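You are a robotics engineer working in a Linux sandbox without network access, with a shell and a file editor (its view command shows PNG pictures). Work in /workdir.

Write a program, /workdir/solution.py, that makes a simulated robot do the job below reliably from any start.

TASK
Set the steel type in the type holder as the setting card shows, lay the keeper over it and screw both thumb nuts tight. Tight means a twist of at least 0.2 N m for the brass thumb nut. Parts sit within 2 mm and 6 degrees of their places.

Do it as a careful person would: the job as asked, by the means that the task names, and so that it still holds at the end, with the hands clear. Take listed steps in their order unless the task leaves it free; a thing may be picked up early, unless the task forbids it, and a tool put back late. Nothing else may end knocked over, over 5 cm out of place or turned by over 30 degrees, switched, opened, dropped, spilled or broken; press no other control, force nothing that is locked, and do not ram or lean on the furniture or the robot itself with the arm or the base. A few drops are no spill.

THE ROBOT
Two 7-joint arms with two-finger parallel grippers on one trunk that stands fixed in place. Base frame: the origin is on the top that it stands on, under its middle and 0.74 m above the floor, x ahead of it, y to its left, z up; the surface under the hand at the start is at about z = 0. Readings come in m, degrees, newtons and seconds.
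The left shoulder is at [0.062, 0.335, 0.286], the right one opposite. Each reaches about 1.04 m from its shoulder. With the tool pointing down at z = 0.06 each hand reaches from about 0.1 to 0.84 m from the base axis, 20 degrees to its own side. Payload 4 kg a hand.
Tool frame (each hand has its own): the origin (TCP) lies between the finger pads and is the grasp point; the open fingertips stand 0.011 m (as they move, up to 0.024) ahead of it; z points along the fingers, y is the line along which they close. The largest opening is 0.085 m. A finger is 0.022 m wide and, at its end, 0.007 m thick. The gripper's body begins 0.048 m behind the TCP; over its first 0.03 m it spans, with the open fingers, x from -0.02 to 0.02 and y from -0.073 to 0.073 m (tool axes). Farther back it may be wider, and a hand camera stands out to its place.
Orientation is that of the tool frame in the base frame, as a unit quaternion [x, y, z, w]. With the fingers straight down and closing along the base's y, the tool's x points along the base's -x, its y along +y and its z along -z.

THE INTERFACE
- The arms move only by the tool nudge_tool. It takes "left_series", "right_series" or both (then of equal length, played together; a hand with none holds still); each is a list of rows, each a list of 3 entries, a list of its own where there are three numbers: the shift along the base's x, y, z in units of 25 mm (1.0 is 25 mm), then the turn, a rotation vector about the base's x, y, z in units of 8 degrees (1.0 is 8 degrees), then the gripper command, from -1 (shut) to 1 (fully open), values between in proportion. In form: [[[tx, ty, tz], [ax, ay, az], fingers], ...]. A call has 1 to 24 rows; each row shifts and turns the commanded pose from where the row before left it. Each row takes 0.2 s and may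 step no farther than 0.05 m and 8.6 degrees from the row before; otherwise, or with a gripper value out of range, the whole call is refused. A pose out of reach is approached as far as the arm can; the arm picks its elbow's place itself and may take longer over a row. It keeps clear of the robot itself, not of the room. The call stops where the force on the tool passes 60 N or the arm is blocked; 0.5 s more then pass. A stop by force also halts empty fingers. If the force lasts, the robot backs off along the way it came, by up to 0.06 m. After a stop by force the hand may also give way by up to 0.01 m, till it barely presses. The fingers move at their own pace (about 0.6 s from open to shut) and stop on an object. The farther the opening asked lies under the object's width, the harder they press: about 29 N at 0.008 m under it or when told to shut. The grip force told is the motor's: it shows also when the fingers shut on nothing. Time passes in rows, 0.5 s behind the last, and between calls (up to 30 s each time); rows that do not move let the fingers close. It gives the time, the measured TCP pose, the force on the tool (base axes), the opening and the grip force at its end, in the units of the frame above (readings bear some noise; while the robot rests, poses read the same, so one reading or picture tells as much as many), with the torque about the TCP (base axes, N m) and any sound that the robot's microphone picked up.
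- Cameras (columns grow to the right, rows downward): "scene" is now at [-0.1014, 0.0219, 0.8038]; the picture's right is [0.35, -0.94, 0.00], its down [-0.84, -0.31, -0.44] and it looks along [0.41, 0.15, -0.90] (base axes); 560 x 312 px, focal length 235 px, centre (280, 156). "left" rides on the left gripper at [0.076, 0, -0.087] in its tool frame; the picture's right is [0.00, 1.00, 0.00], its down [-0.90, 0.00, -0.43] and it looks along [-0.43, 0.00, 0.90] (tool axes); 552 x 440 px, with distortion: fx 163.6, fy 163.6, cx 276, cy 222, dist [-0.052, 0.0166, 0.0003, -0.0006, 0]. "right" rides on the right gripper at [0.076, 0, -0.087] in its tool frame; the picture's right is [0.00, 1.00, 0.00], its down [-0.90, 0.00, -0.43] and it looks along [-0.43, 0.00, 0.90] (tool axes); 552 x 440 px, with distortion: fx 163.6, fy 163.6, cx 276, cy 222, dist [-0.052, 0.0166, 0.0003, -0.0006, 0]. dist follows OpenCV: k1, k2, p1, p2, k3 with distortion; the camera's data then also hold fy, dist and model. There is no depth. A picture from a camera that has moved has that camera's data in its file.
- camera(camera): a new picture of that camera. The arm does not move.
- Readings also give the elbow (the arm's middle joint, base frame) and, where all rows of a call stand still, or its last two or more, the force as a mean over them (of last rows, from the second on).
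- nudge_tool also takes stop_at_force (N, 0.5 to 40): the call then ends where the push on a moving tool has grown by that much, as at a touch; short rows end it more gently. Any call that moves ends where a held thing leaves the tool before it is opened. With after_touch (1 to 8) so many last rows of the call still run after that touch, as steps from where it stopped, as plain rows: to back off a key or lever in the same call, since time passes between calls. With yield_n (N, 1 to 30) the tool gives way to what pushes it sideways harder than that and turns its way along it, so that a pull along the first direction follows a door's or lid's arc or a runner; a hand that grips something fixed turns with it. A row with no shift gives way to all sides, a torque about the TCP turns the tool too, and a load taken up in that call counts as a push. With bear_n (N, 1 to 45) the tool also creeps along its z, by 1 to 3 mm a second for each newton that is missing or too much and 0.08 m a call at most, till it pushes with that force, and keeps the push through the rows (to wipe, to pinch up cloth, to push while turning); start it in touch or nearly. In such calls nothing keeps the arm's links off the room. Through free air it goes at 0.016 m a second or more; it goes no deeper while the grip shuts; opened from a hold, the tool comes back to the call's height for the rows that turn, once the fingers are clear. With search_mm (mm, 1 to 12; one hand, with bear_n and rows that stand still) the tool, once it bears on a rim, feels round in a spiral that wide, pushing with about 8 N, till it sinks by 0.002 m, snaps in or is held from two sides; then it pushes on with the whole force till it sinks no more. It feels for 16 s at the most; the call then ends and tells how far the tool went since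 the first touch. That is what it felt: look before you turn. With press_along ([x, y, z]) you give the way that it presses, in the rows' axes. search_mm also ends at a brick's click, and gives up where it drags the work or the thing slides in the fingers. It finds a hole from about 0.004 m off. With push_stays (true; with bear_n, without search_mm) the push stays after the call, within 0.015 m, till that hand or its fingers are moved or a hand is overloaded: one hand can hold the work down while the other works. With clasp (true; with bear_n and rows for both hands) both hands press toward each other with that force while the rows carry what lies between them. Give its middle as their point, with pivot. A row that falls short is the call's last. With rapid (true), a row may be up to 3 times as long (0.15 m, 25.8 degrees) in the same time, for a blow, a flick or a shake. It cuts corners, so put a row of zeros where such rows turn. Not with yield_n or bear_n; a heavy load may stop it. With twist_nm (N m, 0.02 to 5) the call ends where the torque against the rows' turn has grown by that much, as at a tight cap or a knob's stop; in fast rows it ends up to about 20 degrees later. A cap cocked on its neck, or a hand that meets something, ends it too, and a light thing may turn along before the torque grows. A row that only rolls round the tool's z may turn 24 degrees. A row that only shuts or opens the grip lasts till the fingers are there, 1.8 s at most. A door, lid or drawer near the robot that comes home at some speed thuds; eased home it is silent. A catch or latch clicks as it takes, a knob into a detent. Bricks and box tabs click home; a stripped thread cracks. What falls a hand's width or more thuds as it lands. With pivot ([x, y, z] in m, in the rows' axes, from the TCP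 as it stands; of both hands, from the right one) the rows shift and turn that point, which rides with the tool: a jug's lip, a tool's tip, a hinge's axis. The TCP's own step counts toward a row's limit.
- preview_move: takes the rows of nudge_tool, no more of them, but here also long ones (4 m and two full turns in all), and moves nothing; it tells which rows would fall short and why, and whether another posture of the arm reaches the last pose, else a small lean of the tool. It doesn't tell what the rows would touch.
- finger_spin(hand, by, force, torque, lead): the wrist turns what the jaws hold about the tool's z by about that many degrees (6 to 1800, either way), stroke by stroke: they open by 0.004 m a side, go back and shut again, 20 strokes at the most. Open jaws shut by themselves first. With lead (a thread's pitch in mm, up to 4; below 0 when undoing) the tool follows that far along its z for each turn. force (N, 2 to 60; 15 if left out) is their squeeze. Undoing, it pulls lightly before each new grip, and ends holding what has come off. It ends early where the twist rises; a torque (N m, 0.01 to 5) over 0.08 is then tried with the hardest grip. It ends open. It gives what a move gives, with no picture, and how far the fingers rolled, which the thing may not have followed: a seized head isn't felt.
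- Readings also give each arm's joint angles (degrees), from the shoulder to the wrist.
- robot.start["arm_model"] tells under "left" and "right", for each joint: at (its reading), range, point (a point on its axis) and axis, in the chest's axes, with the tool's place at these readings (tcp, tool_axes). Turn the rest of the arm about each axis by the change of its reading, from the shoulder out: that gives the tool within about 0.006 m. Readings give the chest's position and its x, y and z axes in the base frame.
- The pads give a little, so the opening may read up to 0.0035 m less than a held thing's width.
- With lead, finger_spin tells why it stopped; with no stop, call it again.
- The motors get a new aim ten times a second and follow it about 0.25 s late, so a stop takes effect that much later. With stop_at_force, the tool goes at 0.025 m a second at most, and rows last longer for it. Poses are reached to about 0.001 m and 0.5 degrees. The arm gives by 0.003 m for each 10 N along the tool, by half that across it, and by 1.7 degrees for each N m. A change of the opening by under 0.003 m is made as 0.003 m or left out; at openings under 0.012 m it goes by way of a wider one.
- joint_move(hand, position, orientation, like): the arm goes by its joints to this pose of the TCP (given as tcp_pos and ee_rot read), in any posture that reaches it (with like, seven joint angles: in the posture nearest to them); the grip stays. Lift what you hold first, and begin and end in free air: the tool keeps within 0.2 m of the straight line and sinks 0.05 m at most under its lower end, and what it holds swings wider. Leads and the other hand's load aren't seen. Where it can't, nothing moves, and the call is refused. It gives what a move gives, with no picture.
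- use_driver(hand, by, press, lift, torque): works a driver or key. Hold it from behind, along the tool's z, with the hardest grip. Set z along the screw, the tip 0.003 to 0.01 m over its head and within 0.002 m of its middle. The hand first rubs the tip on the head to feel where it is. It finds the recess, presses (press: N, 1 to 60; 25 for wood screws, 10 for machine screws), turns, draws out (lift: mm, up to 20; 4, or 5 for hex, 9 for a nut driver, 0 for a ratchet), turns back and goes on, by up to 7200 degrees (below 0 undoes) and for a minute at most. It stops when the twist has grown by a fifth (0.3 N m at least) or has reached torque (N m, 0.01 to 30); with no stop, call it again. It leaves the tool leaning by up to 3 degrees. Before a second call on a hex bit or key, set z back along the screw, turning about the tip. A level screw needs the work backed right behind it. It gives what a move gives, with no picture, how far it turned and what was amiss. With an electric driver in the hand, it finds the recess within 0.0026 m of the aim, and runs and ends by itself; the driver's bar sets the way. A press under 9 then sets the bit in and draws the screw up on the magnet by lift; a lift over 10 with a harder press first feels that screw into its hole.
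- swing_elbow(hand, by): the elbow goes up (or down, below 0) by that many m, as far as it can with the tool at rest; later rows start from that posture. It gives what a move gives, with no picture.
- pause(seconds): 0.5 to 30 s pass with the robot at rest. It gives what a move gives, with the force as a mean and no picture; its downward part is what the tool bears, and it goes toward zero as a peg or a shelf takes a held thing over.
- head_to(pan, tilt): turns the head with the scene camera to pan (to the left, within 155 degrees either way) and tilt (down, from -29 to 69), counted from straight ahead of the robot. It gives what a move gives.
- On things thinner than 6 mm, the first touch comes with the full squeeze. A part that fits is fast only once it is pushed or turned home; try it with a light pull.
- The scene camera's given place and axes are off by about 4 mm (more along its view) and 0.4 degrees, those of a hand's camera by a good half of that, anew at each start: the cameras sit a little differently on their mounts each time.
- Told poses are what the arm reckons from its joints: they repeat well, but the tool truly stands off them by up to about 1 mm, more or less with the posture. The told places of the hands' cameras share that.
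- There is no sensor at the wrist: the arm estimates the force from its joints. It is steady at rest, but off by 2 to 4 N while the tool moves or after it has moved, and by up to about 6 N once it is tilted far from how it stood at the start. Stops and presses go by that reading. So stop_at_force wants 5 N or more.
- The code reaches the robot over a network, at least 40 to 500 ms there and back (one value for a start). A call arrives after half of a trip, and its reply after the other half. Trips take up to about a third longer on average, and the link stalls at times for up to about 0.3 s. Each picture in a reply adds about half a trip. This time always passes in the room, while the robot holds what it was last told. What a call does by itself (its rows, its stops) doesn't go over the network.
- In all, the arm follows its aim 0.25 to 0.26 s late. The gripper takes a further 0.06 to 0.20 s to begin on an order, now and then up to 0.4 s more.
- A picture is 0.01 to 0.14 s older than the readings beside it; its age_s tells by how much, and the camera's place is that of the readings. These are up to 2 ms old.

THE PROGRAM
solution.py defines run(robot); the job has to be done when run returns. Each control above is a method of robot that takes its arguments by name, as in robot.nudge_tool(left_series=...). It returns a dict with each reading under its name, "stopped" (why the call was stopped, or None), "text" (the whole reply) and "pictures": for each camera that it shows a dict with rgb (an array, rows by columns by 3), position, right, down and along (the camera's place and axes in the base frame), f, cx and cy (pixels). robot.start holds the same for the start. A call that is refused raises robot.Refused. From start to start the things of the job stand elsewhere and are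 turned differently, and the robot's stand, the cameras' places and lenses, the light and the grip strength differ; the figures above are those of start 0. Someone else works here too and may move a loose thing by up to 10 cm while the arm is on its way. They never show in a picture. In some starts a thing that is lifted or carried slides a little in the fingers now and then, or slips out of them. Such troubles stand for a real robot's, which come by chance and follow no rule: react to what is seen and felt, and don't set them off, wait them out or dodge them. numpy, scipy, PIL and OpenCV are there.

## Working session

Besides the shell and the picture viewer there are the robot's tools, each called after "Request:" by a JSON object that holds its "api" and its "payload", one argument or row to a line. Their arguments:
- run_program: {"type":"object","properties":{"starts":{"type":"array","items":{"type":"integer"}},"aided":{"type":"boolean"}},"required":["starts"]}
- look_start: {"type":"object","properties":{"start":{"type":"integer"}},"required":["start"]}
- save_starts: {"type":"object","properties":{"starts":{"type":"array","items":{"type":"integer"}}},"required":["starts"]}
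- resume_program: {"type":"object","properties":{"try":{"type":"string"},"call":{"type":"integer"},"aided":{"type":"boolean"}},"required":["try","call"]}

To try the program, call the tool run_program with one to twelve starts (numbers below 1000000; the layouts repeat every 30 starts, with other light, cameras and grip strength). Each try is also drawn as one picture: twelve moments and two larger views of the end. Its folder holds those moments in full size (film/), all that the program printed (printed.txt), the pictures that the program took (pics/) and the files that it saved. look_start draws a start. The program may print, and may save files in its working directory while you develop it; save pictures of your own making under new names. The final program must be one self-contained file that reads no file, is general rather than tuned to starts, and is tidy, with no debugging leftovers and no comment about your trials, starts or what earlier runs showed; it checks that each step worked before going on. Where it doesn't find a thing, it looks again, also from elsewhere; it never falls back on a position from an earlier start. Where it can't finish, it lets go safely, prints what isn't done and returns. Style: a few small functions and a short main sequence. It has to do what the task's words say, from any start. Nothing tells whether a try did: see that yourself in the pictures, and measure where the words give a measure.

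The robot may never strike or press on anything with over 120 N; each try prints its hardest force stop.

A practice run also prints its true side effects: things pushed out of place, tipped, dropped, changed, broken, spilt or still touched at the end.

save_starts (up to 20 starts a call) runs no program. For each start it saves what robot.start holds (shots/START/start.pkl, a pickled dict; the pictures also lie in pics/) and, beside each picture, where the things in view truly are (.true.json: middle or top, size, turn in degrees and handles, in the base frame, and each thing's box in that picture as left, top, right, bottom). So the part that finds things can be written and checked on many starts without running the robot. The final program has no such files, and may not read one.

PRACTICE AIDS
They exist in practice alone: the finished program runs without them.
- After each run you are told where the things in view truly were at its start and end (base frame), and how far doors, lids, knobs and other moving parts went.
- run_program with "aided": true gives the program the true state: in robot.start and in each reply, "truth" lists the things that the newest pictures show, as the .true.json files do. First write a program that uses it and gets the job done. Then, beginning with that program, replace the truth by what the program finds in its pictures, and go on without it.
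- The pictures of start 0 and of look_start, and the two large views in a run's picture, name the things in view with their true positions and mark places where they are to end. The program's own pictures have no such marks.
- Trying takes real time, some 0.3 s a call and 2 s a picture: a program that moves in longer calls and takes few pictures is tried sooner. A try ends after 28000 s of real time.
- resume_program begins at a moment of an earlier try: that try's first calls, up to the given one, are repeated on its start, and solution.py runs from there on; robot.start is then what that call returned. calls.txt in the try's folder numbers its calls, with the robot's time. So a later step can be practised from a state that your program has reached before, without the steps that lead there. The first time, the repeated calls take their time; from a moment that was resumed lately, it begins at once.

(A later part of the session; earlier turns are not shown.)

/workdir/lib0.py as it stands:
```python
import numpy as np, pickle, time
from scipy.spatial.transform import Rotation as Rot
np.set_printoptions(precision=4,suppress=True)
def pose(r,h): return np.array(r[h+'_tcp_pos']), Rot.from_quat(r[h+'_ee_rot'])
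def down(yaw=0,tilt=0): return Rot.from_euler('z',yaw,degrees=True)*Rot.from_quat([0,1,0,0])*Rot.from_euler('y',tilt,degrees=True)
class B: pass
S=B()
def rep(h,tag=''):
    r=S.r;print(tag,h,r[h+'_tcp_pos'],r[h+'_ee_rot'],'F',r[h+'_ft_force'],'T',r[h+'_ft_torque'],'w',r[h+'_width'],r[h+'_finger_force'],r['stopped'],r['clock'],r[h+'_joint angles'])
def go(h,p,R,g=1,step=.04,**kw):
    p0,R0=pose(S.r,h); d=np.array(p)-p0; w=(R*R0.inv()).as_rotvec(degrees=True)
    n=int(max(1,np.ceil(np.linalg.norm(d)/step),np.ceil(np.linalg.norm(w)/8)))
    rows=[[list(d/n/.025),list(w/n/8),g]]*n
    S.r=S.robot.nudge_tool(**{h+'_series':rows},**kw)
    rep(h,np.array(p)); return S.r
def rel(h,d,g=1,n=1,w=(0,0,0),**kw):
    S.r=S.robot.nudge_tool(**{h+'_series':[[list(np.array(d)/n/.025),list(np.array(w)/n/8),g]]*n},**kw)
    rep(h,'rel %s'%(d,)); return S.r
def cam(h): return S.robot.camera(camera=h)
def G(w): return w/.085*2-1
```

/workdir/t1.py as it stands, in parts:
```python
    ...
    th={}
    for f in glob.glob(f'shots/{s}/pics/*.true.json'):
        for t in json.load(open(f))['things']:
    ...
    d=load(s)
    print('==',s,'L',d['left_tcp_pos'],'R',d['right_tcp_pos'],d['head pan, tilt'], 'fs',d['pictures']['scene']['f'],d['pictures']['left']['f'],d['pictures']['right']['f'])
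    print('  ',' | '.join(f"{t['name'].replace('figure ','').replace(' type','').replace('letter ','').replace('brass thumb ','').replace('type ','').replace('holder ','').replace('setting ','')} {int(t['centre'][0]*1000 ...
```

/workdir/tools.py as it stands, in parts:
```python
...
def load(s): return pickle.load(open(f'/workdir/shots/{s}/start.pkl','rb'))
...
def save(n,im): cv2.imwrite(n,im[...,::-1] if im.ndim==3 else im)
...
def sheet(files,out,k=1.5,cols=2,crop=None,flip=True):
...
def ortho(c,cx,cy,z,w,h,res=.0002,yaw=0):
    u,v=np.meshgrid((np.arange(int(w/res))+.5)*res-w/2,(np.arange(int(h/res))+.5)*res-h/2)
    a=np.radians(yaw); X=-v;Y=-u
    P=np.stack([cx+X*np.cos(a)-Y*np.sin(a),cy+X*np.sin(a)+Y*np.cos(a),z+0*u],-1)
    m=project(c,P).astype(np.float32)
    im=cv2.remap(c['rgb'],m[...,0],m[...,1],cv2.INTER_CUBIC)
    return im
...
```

```bash
cd /workdir; cut -c1-900 runs/005_start0/printed.txt | grep -v "^\[{" | grep -v "^left_\|^chest\|^head"; python3 -c "
from tools import *
import glob
f=sorted(glob.glob('runs/005_start0/pics/*right.png'));print(f)
sheet(f[1:10],'tmp/a.png',2.5,3,(150,130,400,330))
f=sorted(glob.glob('runs/005_start0/pics/*left.png'));print(f)
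sheet(f[1:5],'tmp/b.png',2,2,(60,30,500,330))
"
```

```text
[0.27 0.   0.12] right [0.2698, -0.0005, 0.1195] [0.708, 0.706, 0.001, 0.001] F [-0.8, 0.1, 1.3] T [-0.05, -0.13, -0.03] w 0.0853 0.1 None 3.0 [71.0, 26.1, 18.3, 113.5, -11.7, 42.1, 44.3]
rel [0, 0, 0] right [0.2699, -0.0003, 0.12] [0.707, 0.708, 0.001, 0.0] F [-0.6, 0.5, 1.3] T [-0.11, -0.1, -0.04] w 0.0853 0.0 None 3.9 [70.9, 26.0, 18.3, 113.4, -11.7, 42.1, 44.4]
rel [0, 0, 0] right [0.2699, -0.0003, 0.1199] [0.707, 0.708, 0.001, 0.0] F [-0.6, 0.4, 1.3] T [-0.09, -0.11, -0.03] w 0.0853 0.0 None 5.6 [70.9, 26.0, 18.3, 113.4, -11.7, 42.1, 44.4]
rel [0.0003, 0, 0] right [0.2699, -0.0003, 0.1199] [0.707, 0.708, 0.001, 0.0] F [-0.7, 0.2, 1.3] T [-0.05, -0.12, -0.03] w 0.0853 0.2 None 6.5 [70.9, 26.0, 18.3, 113.4, -11.7, 42.1, 44.4]
rel [0.0003, 0, 0] right [0.2699, -0.0003, 0.1199] [0.707, 0.708, 0.001, 0.0] F [-0.7, 0.2, 1.5] T [-0.05, -0.12, -0.03] w 0.0853 0.1 None 7.4 [70.9, 26.0, 18.3, 113.4, -11.7, 42.1, 44.4]
rel [0.0003, 0, 0] right [0.2708, 0.0001, 0.1202] [0.707, 0.708, 0.001, 0.0] F [-1.0, -0.2, 1.4] T [-0.01, -0.17, -0.03] w 0.0853 0.1 None 8.2 [70.8, 26.1, 18.2, 113.3, -11.7, 42.2, 44.5]
rel [0.0003, 0, 0] right [0.2707, 0.0001, 0.1202] [0.707, 0.708, 0.001, 0.0] F [-0.9, -0.3, 1.2] T [0.01, -0.14, -0.02] w 0.0853 0.0 None 9.1 [70.8, 26.1, 18.2, 113.3, -11.7, 42.2, 44.5]
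rel [0, -0.0003, 0] right [0.2711, -0.0008, 0.12] [0.707, 0.708, 0.001, 0.0] F [-0.9, 0.5, 1.0] T [-0.07, -0.07, 0.03] w 0.0853 0.0 None 10.0 [70.6, 26.0, 18.2, 113.4, -11.7, 42.1, 44.6]
rel [0, -0.0003, 0] right [0.2711, -0.0007, 0.1201] [0.707, 0.708, 0.001, 0.0] F [-1.0, 0.5, 1.0] T [-0.07, -0.07, 0.02] w 0.0853 0.1 None 10.9 [70.7, 26.0, 18.2, 113.4, -11.7, 42.1, 44.6]
rel [0, -0.0003, 0] right [0.2711, -0.0007, 0.1201] [0.707, 0.708, 0.001, 0.0] F [-0.9, 0.5, 1.1] T [-0.06, -0.07, 0.03] w 0.0853 0.0 None 11.8 [70.7, 26.0, 18.2, 113.4, -11.7, 42.1, 44.6]
{'stopped': None, 'text': 'right hand would fall short: row 2, 3 (row 2: joint 4 at its end (1 is at the shoulder); short by 0.138 m and 0.0 degrees; no clear posture reaches the last pose from here)', 'right hand would fall short': 'row 2, 3 (row 2: joint 4 at its end (1 is at the shoulder); short by 0.138 m and 0.0 degrees; no clear posture reaches the last pose from here)', 'truth': [{'name': 'figure seven type', 'centre': [0.204, 0.548, 0.025], 'size': [0.012, 0.017, 0.038], 'yaw': -74.0, 'tilt': 0, 'foot_top_z': [0.006, 0.044]}, {'name': 'dash type', 'centre': [0.221, 0.487, 0.025], 'size': [0.012, 0.017, 0.038], 'yaw': -74.0, 'tilt': 0, 'foot_top_z': [0.006, 0.044]}, {'name': 'letter k type', 'centre': [0.23, 0.456, 0.025], 'size': [0.012, 0.017, 0.038], 'yaw': -74.0, 'tilt': 0, 'foot_top_z': [0.006, 0.044]}, {'name': 'figure two type', 'centre': [0.266, 0.55, 0.025], 'size': [0.01
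{'stopped': None, 'text': "right hand would fall short: row 1 (row 1: the arm would meet the robot's body; short by 0.007 m and 0.0 degrees; no clear posture reaches the last pose from here; it does with the tool turned by [0.0, 15.0, 0.0] degrees about the base axes)", 'right hand would fall short': "row 1 (row 1: the arm would meet the robot's body; short by 0.007 m and 0.0 degrees; no clear posture reaches the last pose from here; it does with the tool turned by [0.0, 15.0, 0.0] degrees about the base axes)", 'truth': [{'name': 'figure seven type', 'centre': [0.204, 0.548, 0.025], 'size': [0.012, 0.017, 0.038], 'yaw': -74.0, 'tilt': 0, 'foot_top_z': [0.006, 0.044]}, {'name': 'dash type', 'centre': [0.221, 0.487, 0.025], 'size': [0.012, 0.017, 0.038], 'yaw': -74.0, 'tilt': 0, 'foot_top_z': [0.006, 0.044]}, {'name': 'letter k type', 'centre': [0.23, 0.456, 0.025], 'size': [0.012, 0.017,
{'stopped': None, 'text': 'right hand would fall short: row 1 (row 1: joint 4 at its end (1 is at the shoulder); short by 0.086 m and 0.0 degrees; no clear posture reaches the last pose from here; it does with the tool turned by [0.0, 30.0, 0.0] degrees about the base axes)', 'right hand would fall short': 'row 1 (row 1: joint 4 at its end (1 is at the shoulder); short by 0.086 m and 0.0 degrees; no clear posture reaches the last pose from here; it does with the tool turned by [0.0, 30.0, 0.0] degrees about the base axes)', 'truth': [{'name': 'figure seven type', 'centre': [0.204, 0.548, 0.025], 'size': [0.012, 0.017, 0.038], 'yaw': -74.0, 'tilt': 0, 'foot_top_z': [0.006, 0.044]}, {'name': 'dash type', 'centre': [0.221, 0.487, 0.025], 'size': [0.012, 0.017, 0.038], 'yaw': -74.0, 'tilt': 0, 'foot_top_z': [0.006, 0.044]}, {'name': 'letter k type', 'centre': [0.23, 0.456, 0.025], 'size': [0
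{'stopped': None, 'text': 'every row is in reach', 'every row is in reach': '', 'truth': [{'name': 'figure seven type', 'centre': [0.204, 0.548, 0.025], 'size': [0.012, 0.017, 0.038], 'yaw': -74.0, 'tilt': 0, 'foot_top_z': [0.006, 0.044]}, {'name': 'dash type', 'centre': [0.221, 0.487, 0.025], 'size': [0.012, 0.017, 0.038], 'yaw': -74.0, 'tilt': 0, 'foot_top_z': [0.006, 0.044]}, {'name': 'letter k type', 'centre': [0.23, 0.456, 0.025], 'size': [0.012, 0.017, 0.038], 'yaw': -74.0, 'tilt': 0, 'foot_top_z': [0.006, 0.044]}, {'name': 'figure two type', 'centre': [0.266, 0.55, 0.025], 'size': [0.012, 0.017, 0.038], 'yaw': -74.0, 'tilt': 0, 'foot_top_z': [0.006, 0.044]}, {'name': 'letter p type', 'centre': [0.284, 0.488, 0.025], 'size': [0.012, 0.017, 0.038], 'yaw': -74.0, 'tilt': 0, 'foot_top_z': [0.006, 0.044]}, {'name': 'figure three type', 'centre': [0.185, -0.018, 0.025], 'size': [0.012, 
[ 0.247 -0.023  0.09 ] right [0.247, -0.0236, 0.0896] [0.82, 0.572, 0.0, 0.0] F [0.7, 0.5, 1.3] T [-0.11, -0.01, 0.04] w 0.0401 0.1 None 13.8 [75.7, 27.4, 23.1, 121.1, -18.4, 34.9, 30.2]
[ 0.247 -0.023  0.09 ] right [0.2468, -0.0224, 0.0897] [0.819, 0.573, 0.0, 0.0] F [0.8, 0.2, 1.2] T [-0.04, -0.03, 0.02] w 0.0401 0.0 None 14.7 [75.7, 27.4, 23.1, 120.9, -18.3, 35.0, 30.1]
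[ 0.247 -0.023  0.05 ] right [0.247, -0.0234, 0.0503] [0.819, 0.573, -0.001, 0.001] F [-0.2, 0.0, 0.7] T [-0.02, 0.06, 0.06] w 0.0401 0.1 None 15.9 [72.3, 32.6, 18.9, 122.8, -21.9, 27.9, 33.3]
[ 0.247 -0.023  0.05 ] right [0.2472, -0.0235, 0.0508] [0.819, 0.573, 0.0, 0.0] F [-0.2, 0.4, 0.4] T [-0.07, 0.06, 0.05] w 0.0401 0.0 None 16.7 [72.3, 32.5, 18.9, 122.8, -21.9, 27.8, 33.3]
[ 0.247 -0.023  0.044] right [0.2468, -0.023, 0.0433] [0.819, 0.573, -0.001, 0.001] F [-0.2, -0.2, -0.2] T [-0.02, 0.09, 0.07] w 0.0401 0.2 None 17.9 [71.7, 33.6, 18.1, 123.0, -22.5, 26.6, 33.7]
rel [0, 0, 0] right [0.2467, -0.0229, 0.0436] [0.819, 0.573, 0.0, 0.0] F [-0.2, 0.0, 0.0] T [-0.05, 0.07, 0.07] w 0.0167 28.6 None 19.2 [71.7, 33.5, 18.1, 123.0, -22.5, 26.6, 33.8]
rel [0, 0, 0.05] right [0.2467, -0.0226, 0.0939] [0.819, 0.573, 0.0, 0.0] F [-0.1, 0.0, -1.6] T [-0.07, 0.04, -0.01] w 0.0167 29.4 None 21.2 [75.3, 26.8, 22.4, 120.8, -17.2, 35.5, 29.0]
[0.3  0.2  0.16] right [0.3006, 0.2003, 0.1598] [0.706, 0.708, -0.001, 0.001] F [0.5, -0.5, -0.4] T [0.07, 0.16, 0.0] w 0.0167 28.8 None 23.5 [74.7, 44.4, 18.4, 69.0, -13.7, 68.8, 34.0]
[0.38 0.4  0.2 ] left [0.3788, 0.3996, 0.1996] [0.001, 1.0, 0.001, 0.0] F [0.8, 0.0, 0.5] T [0.06, 0.24, 0.01] w 0.0853 0.1 None 25.4 [27.3, 12.6, 47.6, 118.1, -11.4, 53.9, -153.6]
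[0.36 0.32 0.16] left [0.3745, 0.3757, 0.1884] [-0.225, 0.964, 0.1, 0.104] F [1.3, 1.8, -0.1] T [-0.33, 0.23, 0.04] w 0.0853 0.1 None 27.5 [76.6, 25.7, 94.6, 130.1, -22.9, 41.1, -174.7]
[0.36 0.3  0.14] left [0.3744, 0.3757, 0.1882] [-0.224, 0.964, 0.099, 0.103] F [1.4, 2.7, -1.2] T [-0.31, 0.13, 0.07] w 0.0853 0.0 None 28.6 [76.5, 25.7, 94.5, 130.1, -22.8, 41.0, -174.7]
[0.3  0.2  0.16] right [0.2995, 0.2007, 0.1604] [0.38, 0.925, -0.001, 0.004] F [0.1, 0.8, 0.1] T [-0.14, 0.13, -0.04] w 0.0167 28.5 None 30.8 [69.8, 43.9, 7.8, 68.6, -5.3, 68.0, 73.2]
[0.3  0.2  0.16] right [0.2999, 0.2001, 0.1592] [0.003, 1.0, -0.001, -0.001] F [-0.2, -0.6, 0.4] T [0.03, -0.06, 0.02] w 0.0167 29.1 None 33.0 [64.0, 44.0, -2.9, 68.5, 2.1, 67.7, 112.8]
[0.4  0.47 0.3 ] left [0.3993, 0.4697, 0.2997] [0.0, 1.0, -0.002, 0.0] F [-1.0, -1.4, 0.3] T [0.3, -0.2, 0.0] w 0.0853 0.1 None 35.1 [33.9, 17.1, 73.7, 99.5, -17.0, 76.3, -136.7]
[0.245 0.206 0.1  ] right [0.245, 0.2059, 0.1006] [0.705, 0.71, 0.0, -0.001] F [0.7, 1.0, 1.0] T [-0.29, 0.07, 0.08] w 0.0167 28.6 None 38.2 [81.1, 46.5, 19.2, 77.4, -16.4, 58.8, 31.5]
[0.245 0.206 0.065] right [0.2457, 0.2053, 0.0647] [0.708, 0.706, 0.0, -0.003] F [0.0, 0.6, -0.6] T [-0.15, 0.03, -0.05] w 0.0167 29.1 None 39.5 [80.4, 49.2, 18.1, 79.0, -17.1, 54.3, 31.6]
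[0.245 0.206 0.065] right [0.2441, 0.207, 0.065] [0.708, 0.706, -0.002, 0.002] F [0.1, -0.2, -0.8] T [-0.05, -0.07, 0.01] w 0.0167 28.8 None 40.4 [80.9, 49.6, 18.3, 78.2, -16.8, 55.1, 31.0]
rel [0, 0, -0.025] right [0.2449, 0.2062, 0.0468] [0.708, 0.706, -0.002, 0.002] F [-0.5, -0.3, 0.3] T [-0.09, -0.03, -0.01] w 0.0167 28.8 stopped in row 5 (right hand): the force on the tool changed by as much as was asked; the commanded pose now lies on the row's line, as far along as the tool got 42.6 [80.4, 51.1, 17.6, 78.9, -17.0, 52.9, 31.2]
clock: 42.6
right_tcp_pos: [0.2449, 0.2062, 0.0468]
right_ee_rot: [0.708, 0.706, -0.002, 0.002]
right_ft_force: [-0.5, -0.3, 0.3]
right_ft_torque: [-0.09, -0.03, -0.01]
right_width: 0.0167
right_finger_force: 28.8
right_joint angles: [80.4, 51.1, 17.6, 78.9, -17.0, 52.9, 31.2]
right_elbow: [0.12, -0.007, 0.549]
right joints allow a turn about the tool's z of: [230.0, -190.0]
stopped in row 5 (right hand): the force on the tool changed by as much as was asked; the commanded pose now lies on the row's line, as far along as the tool got
rel [0, 0, 0] right [0.245, 0.2062, 0.0468] [0.708, 0.706, -0.002, 0.002] F [-0.3, 0.2, -0.4] T [-0.1, -0.05, -0.03] w 0.0401 0.1 None 44.1 [80.4, 51.1, 17.6, 78.9, -17.0, 52.9, 31.3]
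rel [0, 0, 0.04] right [0.2444, 0.207, 0.0877] [0.708, 0.706, -0.002, 0.002] F [-0.1, 0.1, -0.1] T [-0.01, 0.08, -0.1] w 0.0401 0.0 None 45.5 [80.6, 47.6, 18.0, 77.3, -15.5, 57.7, 30.1]
['runs/005_start0/pics/000_right.png', 'runs/005_start0/pics/019_right.png', 'runs/005_start0/pics/023_right.png', 'runs/005_start0/pics/026_right.png', 'runs/005_start0/pics/028_right.png', 'runs/005_start0/pics/031_right.png', 'runs/005_start0/pics/045_right.png', 'runs/005_start0/pics/049_right.png', 'runs/005_start0/pics/051_right.png', 'runs/005_start0/pics/053_right.png', 'runs/005_start0/pics/056_right.png']
['runs/005_start0/pics/000_left.png', 'runs/005_start0/pics/034_left.png', 'runs/005_start0/pics/037_left.png', 'runs/005_start0/pics/039_left.png', 'runs/005_start0/pics/041_left.png']
```

View /workdir/tmp/a.png

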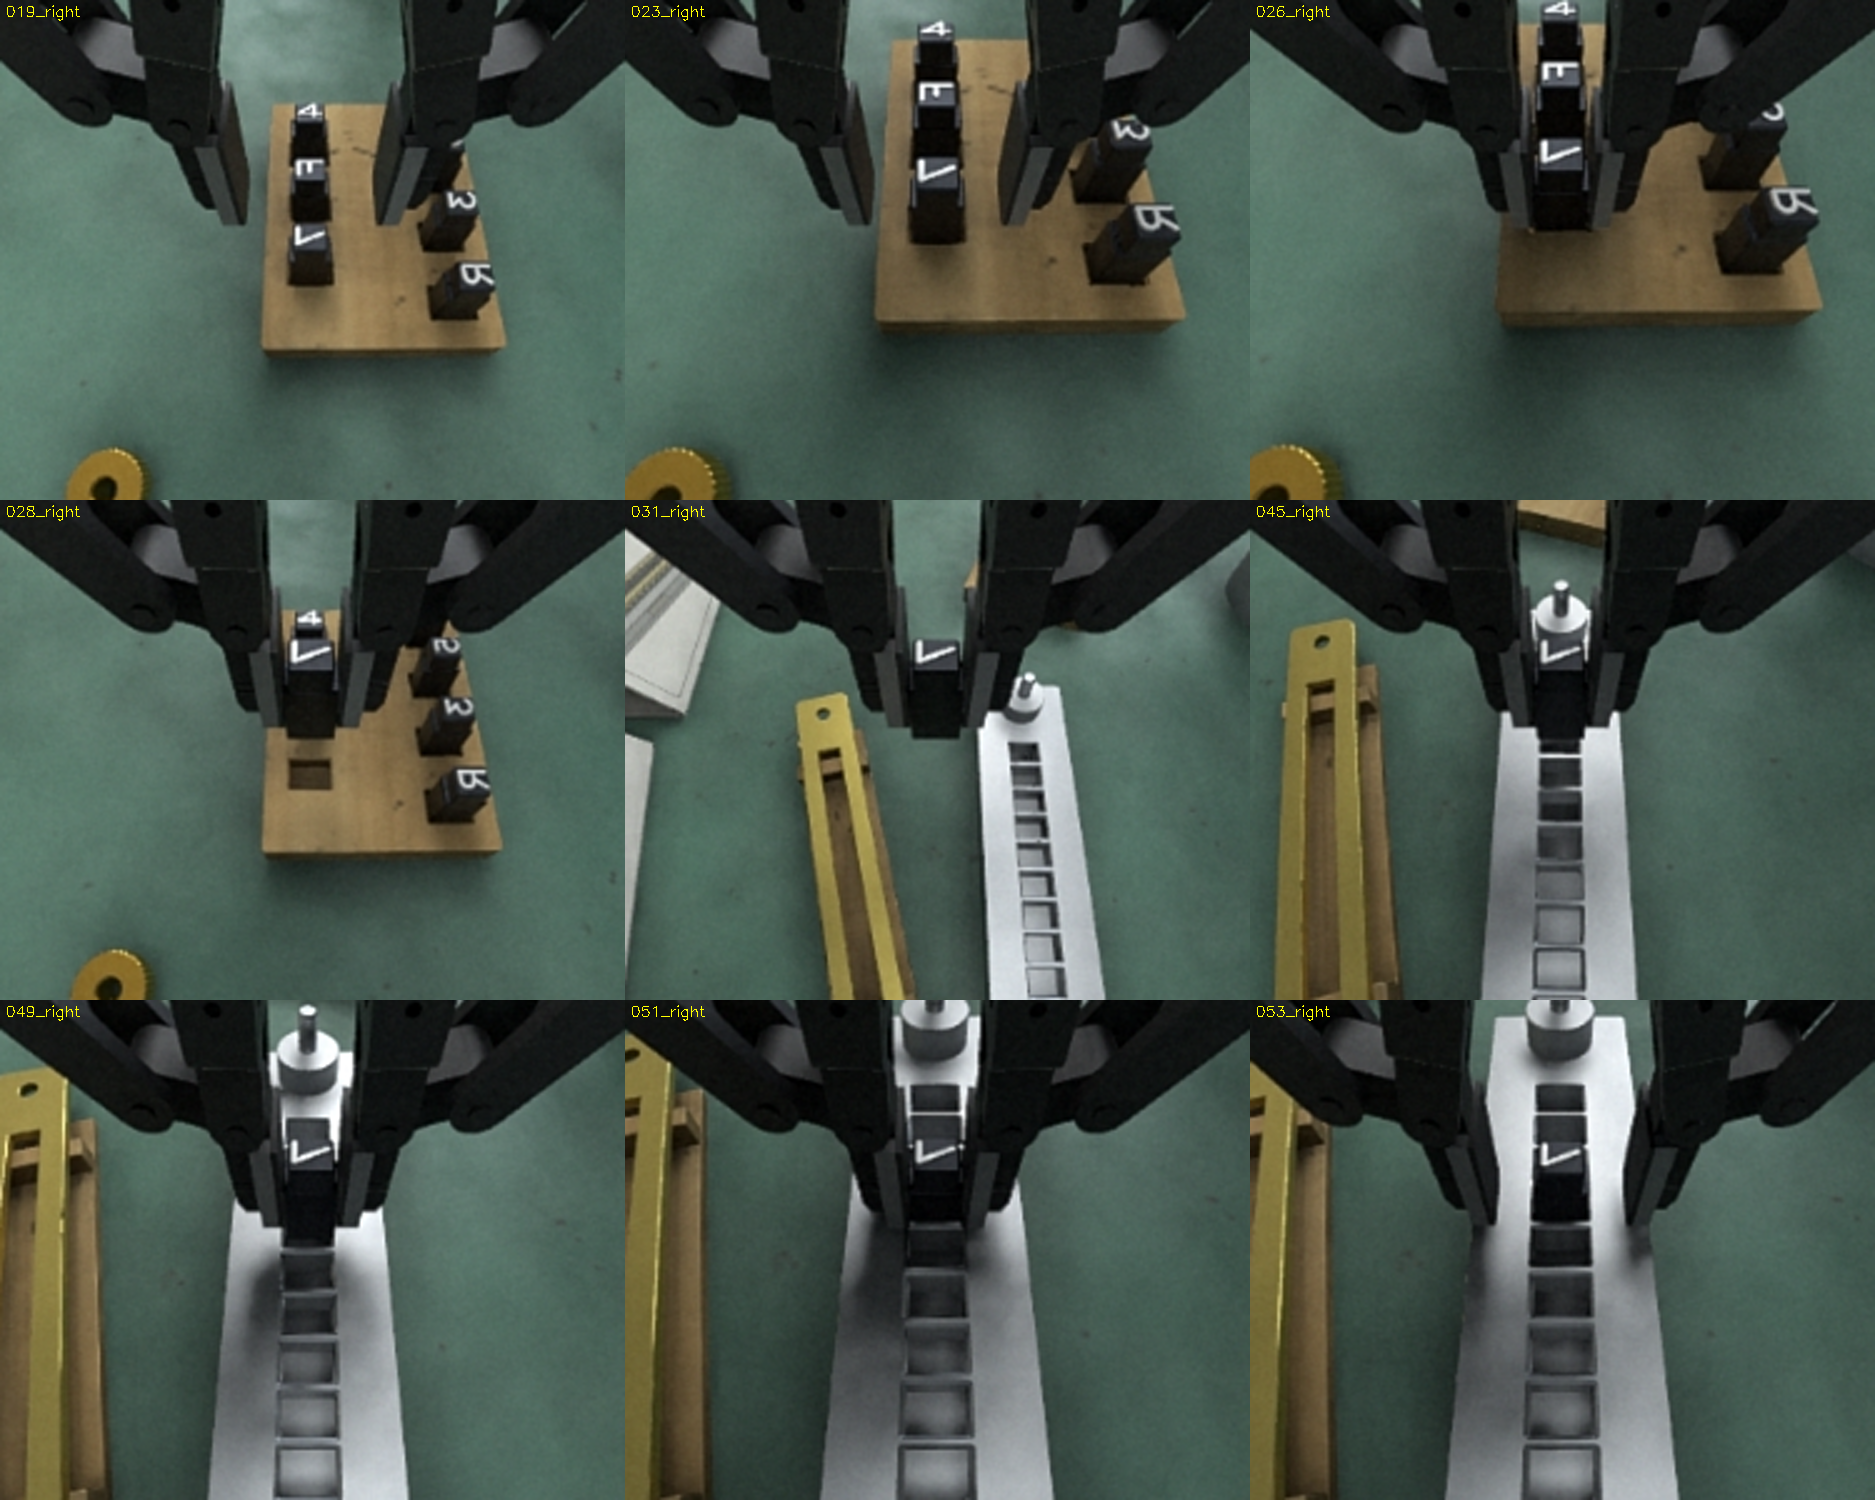

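View /workdir/tmp/b.png

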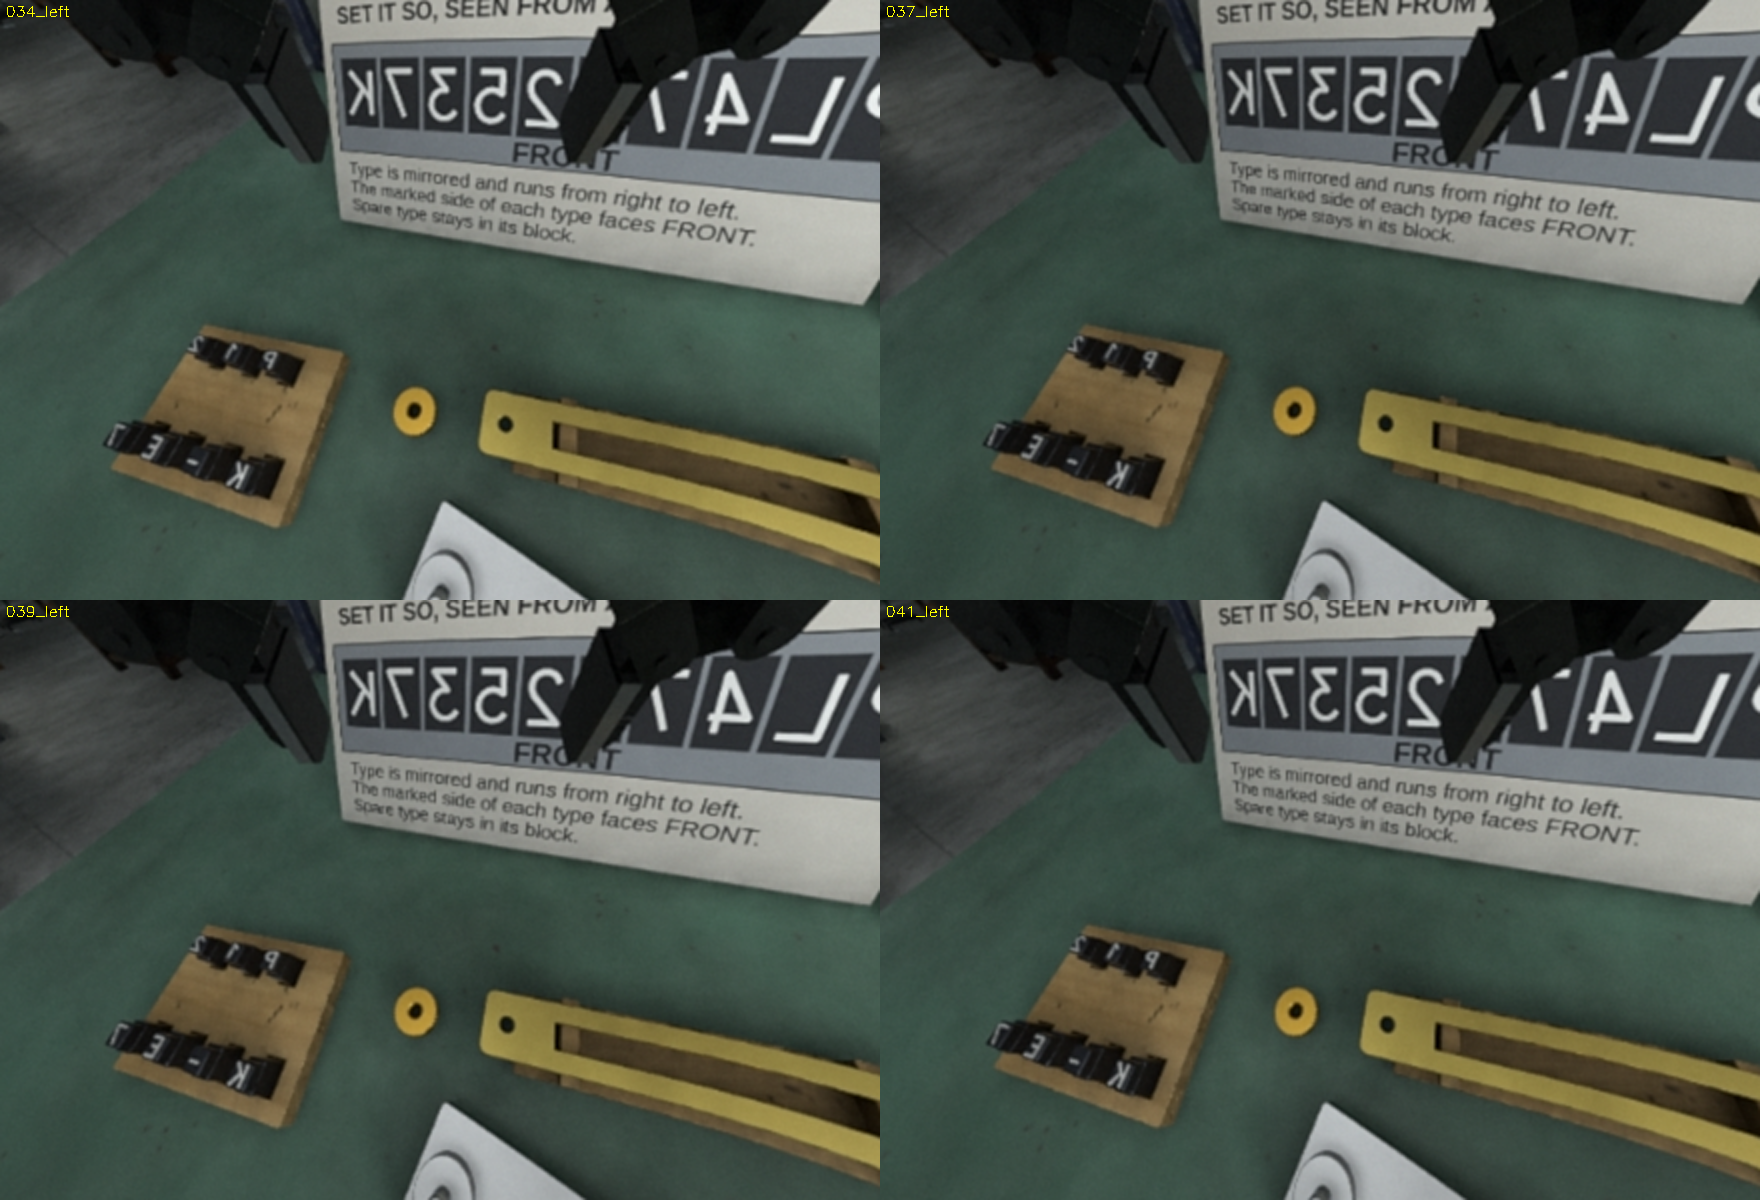

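```bash
cd /workdir; cat > t2.py <<'E'
from tools import *
import glob
L={}
ims=[]
for s in range(30):
    th={}
    for f in glob.glob(f'shots/{s}/pics/*.true.json'):
        for t in json.load(open(f))['things']: th[(t['name'],tuple(t['centre']))]=t
    th=list(th.values()); d=load(s)
    best=[]
    for x in (.145,.195,.245,.295):
        for y in (.08,.13,.18,.23,-.12,-.17,-.22,-.27):
            c=d['pictures']['right' if y>0 else 'left']
            o=ortho(c,x,y,.022,.26,.07,.002).astype(float)
            g=(o[...,1]-(o[...,0]+o[...,2])/2)/(o.sum(2)+1); b=(o[...,0]-o[...,2])/(o.sum(2)+1)
            m=(np.abs(g)<.02)&(np.abs(b)<.06)&(o.sum(2)>200)
            best.append((m.mean(),x,y))
    b=max(best)
    def find(n): return [t for t in th if t['name']==n][0]
    def ax(t): a=np.radians(t['yaw']); return np.array([np.cos(a),np.sin(a)]),np.array([-np.sin(a),np.cos(a)])
    p=find('letter p type');u,v=ax(p); A=np.array(p['centre'][:2])-.032*u-.030*v
    f=[t for t in th if t['name']=='figure four type'][0];u2,v2=ax(f);Bc=np.array(f['centre'][:2])-.032*u2-.030*v2
    k=find('type keeper')
    L[s]=dict(holder=b[1:],A=(*A,p['yaw']),B=(*Bc,f['yaw']),keeper=(*k['centre'][:2],k['yaw']),nuts=[t['centre'][:2] for t in th if 'nut' in t['name']],cards=[(t['name'],*t['centre'][:2],t['yaw']) for t in th if 'card' in t['name'] or 'leaf' in t['name']])
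    print(s,np.round(b,3),np.round(A,3),p['yaw'],np.round(Bc,3),f['yaw'])
    c=d['pictures']['right' if b[2]>0 else 'left']
    o=ortho(c,.27,b[2],.015,.9,.45,.0025); cv2.putText(o,str(s),(5,16),0,.5,(255,255,0),1); ims.append(o)
pickle.dump(L,open('layouts.pkl','wb'))
save('tmp/a.png',np.vstack([np.hstack(ims[i:i+5]) for i in range(0,30,5)]))
E
python3 t2.py
```

```text
0 [0.757 0.245 0.23 ] [0.246 0.51 ] -74.0 [ 0.208 -0.043] -110.0
1 [ 0.06   0.295 -0.17 ] [0.248 0.05 ] -91.0 [ 0.238 -0.387] -102.0
2 [0.68  0.245 0.13 ] [0.224 0.404] -113.0 [ 0.223 -0.111] -104.0
3 [ 0.369  0.195 -0.22 ] [0.149 0.069] -86.0 [ 0.223 -0.509] -88.0
4 [0.742 0.245 0.13 ] [0.24  0.422] -69.0 [ 0.174 -0.107] -105.0
5 [0.761 0.245 0.13 ] [0.247 0.364] -74.0 [ 0.201 -0.158] -126.0
6 [0.738 0.195 0.13 ] [0.194 0.372] -113.0 [ 0.109 -0.122] -86.0
7 [0.734 0.245 0.13 ] [0.225 0.418] -87.0 [ 0.213 -0.128] -73.0
8 [0.787 0.245 0.13 ] [0.217 0.423] -124.0 [ 0.155 -0.109] -85.0
9 [0.763 0.195 0.13 ] [0.192 0.373] -115.0 [ 0.187 -0.165] -77.0
10 [0.777 0.245 0.13 ] [0.236 0.425] -80.0 [ 0.237 -0.138] -109.0
11 [0.734 0.245 0.23 ] [0.231 0.519] -106.0 [ 0.21  -0.029] -108.0
12 [0.731 0.245 0.13 ] [0.228 0.397] -55.0 [ 0.191 -0.129] -73.0
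13 [ 0.712  0.245 -0.17 ] [0.282 0.113] -89.0 [ 0.271 -0.408] -92.0
14 [0.775 0.245 0.13 ] [0.26  0.384] -118.0 [ 0.168 -0.12 ] -70.0
15 [0.748 0.195 0.13 ] [0.204 0.358] -104.0 [ 0.15  -0.153] -81.0
16 [0.725 0.245 0.13 ] [0.264 0.425] -60.0 [ 0.168 -0.118] -115.0
17 [0.718 0.245 0.13 ] [0.25 0.36] -76.0 [ 0.197 -0.144] -103.0
18 [0.784 0.245 0.23 ] [0.202 0.465] -96.0 [ 0.229 -0.042] -92.0
19 [0.771 0.245 0.13 ] [0.256 0.388] -102.0 [ 0.157 -0.115] -126.0
20 [0.766 0.295 0.18 ] [0.228 0.417] -69.0 [ 0.226 -0.098] -73.0
21 [0.775 0.245 0.23 ] [0.164 0.514] -79.0 [ 0.215 -0.038] -63.0
22 [ 0.807  0.245 -0.17 ] [0.191 0.052] -60.0 [ 0.251 -0.442] -56.0
23 [0.781 0.245 0.13 ] [0.258 0.403] -92.0 [ 0.131 -0.047] -94.0
24 [0.745 0.195 0.13 ] [0.208 0.417] -120.0 [ 0.223 -0.16 ] -102.0
25 [0.773 0.295 0.18 ] [0.227 0.435] -88.0 [ 0.22 -0.09] -62.0
26 [0.456 0.195 0.13 ] [0.194 0.391] -77.0 [ 0.173 -0.102] -62.0
27 [0.72  0.245 0.13 ] [0.204 0.352] -100.0 [ 0.137 -0.025] -77.0
28 [0.774 0.295 0.18 ] [0.221 0.396] -76.0 [ 0.207 -0.062] -71.0
29 [0.734 0.295 0.18 ] [0.195 0.424] -109.0 [ 0.212 -0.057] -129.0
```

View /workdir/tmp/a.png

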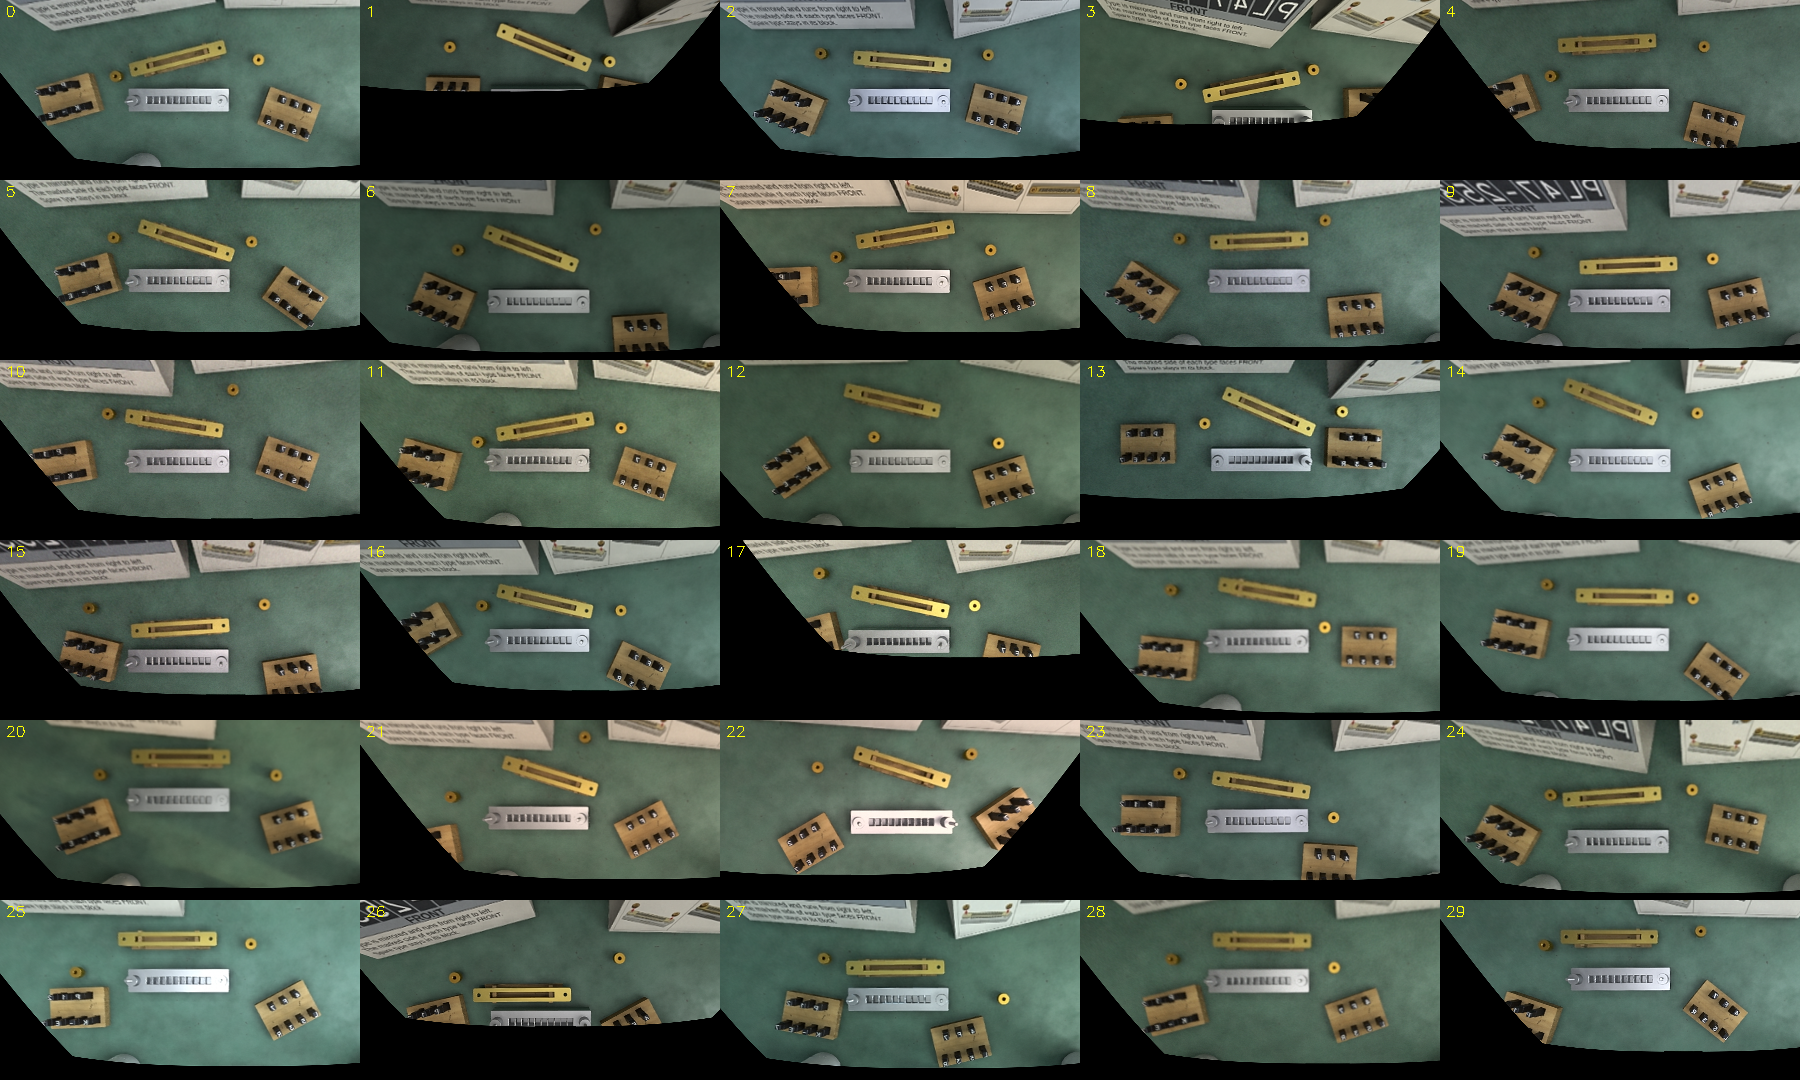

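```bash
cd /workdir; cat lib0.py > solution.py; cat >> solution.py <<'E'
def pv(h,pts):
    p0,R0=pose(S.r,h);rows=[]
    for p,R in pts:
        rows.append([list((np.array(p)-p0)/.025),list((R*R0.inv()).as_rotvec(degrees=True)/8),G(.03)]);p0,R0=np.array(p),R
    t=time.time();r=S.robot.preview_move(**{h+'_series':rows});print('PV',h,pts[-1][0],r['text'][:200],round(time.time()-t,2))
def run(robot):
    S.r=robot.start;S.robot=robot;h='right'
    go('left',[.3,.65,.3],down(0));go('left',[.3,.65,.3],down(-60));go('left',[.1,.72,.3],down(-90))
    go(h,[.37,.0,.25],down(-90),G(.03))
    go(h,[.37,.0,.2],down(-180),G(.085));cam(h)
    go(h,[.34,.1,.2],down(-180,-25),G(.085));cam(h)
    go(h,[.34,.25,.15],down(-180,-20),G(.085));cam(h)
    go(h,[.3,.1,.15],down(-90),G(.03))
    for y in (-.08,-.04,0,.04,.08,.15,.25,.3,.35):
        pv(h,[([.3,y,.05],down(-90)),([-.02,y,.05],down(-90))])
    for y in (0,.04,.08,.15,.25,.3,.35):
        pv(h,[([.3,y,.15],down(-90)),([-.02,y,.15],down(-90))])
    for y in (.3,.35,.4,.45,.5,.55):
        pv(h,[([.3,y,.05],down(-90,-35)),([.0,y,.05],down(-90,-35))])
        pv(h,[([.3,y,.05],down(-90,35)),([.0,y,.05],down(-90,35))])
E
```

```text
(no output)
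```

Request:
{"api": "run_program", "payload": {
  "starts": [2]
}}

```text
start 2: the program ran to its end; ended at 27 s after 39 calls; force stops 0; side effects: none; picture: runs/006_start2/film.png
truly, at the start (base frame, m): figure seven type middle [0.215, 0.46, 0.025], turned -113.0 degrees; dash type middle [0.19, 0.401, 0.025], turned -113.0 degrees; letter k type middle [0.178, 0.371, 0.025], turned -113.0 degrees; figure two type middle [0.264, 0.422, 0.025], turned -113.0 degrees; letter p type middle [0.239, 0.363, 0.025], turned -113.0 degrees; figure three type middle [0.198, -0.088, 0.025], turned -104.0 degrees; figure five type middle [0.19, -0.119, 0.025], turned -104.0 degrees; letter l type middle [0.182, -0.15, 0.025], turned -104.0 degrees; figure seven type middle [0.26, -0.087, 0.025], turned -104.0 degrees; figure four type middle [0.244, -0.149, 0.025], turned -104.0 degrees; type keeper middle [0.341, 0.125, 0.02], turned -95.0 degrees; brass thumb nut middle [0.361, 0.332, 0.008], turned -70.0 degrees; brass thumb nut middle [0.359, -0.089, 0.008], turned -86.0 degrees; setting card middle [0.523, 0.308, 0.133], turned -90.0 degrees; keeper rest middle [0.341, 0.125, 0.009], turned -95.0 degrees; figure one type middle [0.251, 0.392, 0.025], turned -113.0 degrees
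truly, at the end (base frame, m): figure seven type middle [0.215, 0.46, 0.025], turned -113.0 degrees; dash type middle [0.19, 0.401, 0.025], turned -113.0 degrees; figure two type middle [0.264, 0.422, 0.025], turned -113.0 degrees; letter p type middle [0.239, 0.363, 0.025], turned -113.0 degrees; figure seven type middle [0.26, -0.087, 0.025], turned -104.0 degrees; figure four type middle [0.244, -0.149, 0.025], turned -104.0 degrees; type keeper middle [0.341, 0.125, 0.02], turned -95.0 degrees; brass thumb nut middle [0.361, 0.332, 0.008], turned -70.0 degrees; brass thumb nut middle [0.359, -0.089, 0.008], turned -86.0 degrees; type holder middle [0.245, 0.13, 0.027], turned -90.0 degrees; keeper rest middle [0.341, 0.125, 0.009], turned -95.0 degrees; letter f type middle [0.252, -0.118, 0.025], turned -104.0 degrees; type block middle [0.223, -0.11, 0.008], turned -104.0 degrees; setting card middle [0.523, 0.308, 0.133], turned -90.0 degrees; figure one type middle [0.251, 0.392, 0.025], turned -113.0 degrees; type block middle [0.224, 0.404, 0.008], turned -113.0 degrees
osture reaches the last pose from here) 0.42
PV right [0.0, 0.3, 0.05] right hand would fall short: row 1, 2 (row 1: joint 4, 6 at its end (1 is at the shoulder); short by 0.072 m and 11.0 degrees; no clear posture reaches the last pose from here) 0.33
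PV right [0.0, 0.3, 0.05] right hand would fall short: row 2 (row 2: the arm would meet the robot's body; short by 0.152 m and 0.0 degrees; no clear posture reaches the last pose from here) 0.42
PV right [0.0, 0.35, 0.05] right hand would fall short: row 1, 2 (row 1: the arm is stretched; short by 0.111 m and 15.0 degrees; no clear posture reaches the last pose from here) 0.31
PV right [0.0, 0.35, 0.05] right hand would fall short: row 2 (row 2: the arm would meet the robot's body; short by 0.183 m and 0.0 degrees; no clear posture reaches the last pose from here) 0.39
PV right [0.0, 0.4, 0.05] right hand would fall short: row 1, 2 (row 1: the arm is stretched; short by 0.151 m and 17.0 degrees; no clear posture reaches the last pose from here) 0.3
PV right [0.0, 0.4, 0.05] right hand would fall short: row 2 (row 2: the arm would meet the robot's body; short by 0.183 m and 0.0 degrees; no clear posture reaches the last pose from here) 0.41
PV right [0.0, 0.45, 0.05] right hand would fall short: row 1, 2 (row 1: joint 4 at its end (1 is at the shoulder); short by 0.191 m and 19.0 degrees; no clear posture reaches the last pose from here) 0.45
PV right [0.0, 0.45, 0.05] right hand would fall short: row 2 (row 2: the arm would meet the other arm; short by 0.166 m and 0.0 degrees; no clear posture reaches the last pose from here; it does with the tool turned by [0.0, - 0.44
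PV right [0.0, 0.5, 0.05] right hand would fall short: row 1, 2 (row 1: joint 4 at its end (1 is at the shoulder); short by 0.234 m and 20.0 degrees; no clear posture reaches the last pose from here) 0.33
PV right [0.0, 0.5, 0.05] right hand would fall short: row 2 (row 2: the arm would meet the other arm; short by 0.175 m and 0.0 degrees; no clear posture reaches the last pose from here; it does with the tool turned by [11.0,  0.43
PV right [0.0, 0.55, 0.05] right hand would fall short: row 1, 2 (row 1: the arm is stretched; short by 0.28 m and 21.0 degrees; no clear posture reaches the last pose from here) 0.32
PV right [0.0, 0.55, 0.05] right hand would fall short: row 1, 2 (row 1: joint 4 at its end (1 is at the shoulder); short by 0.011 m and 1.0 degrees; no clear posture reaches the last pose from here; it does with the tool turne 0.47
```

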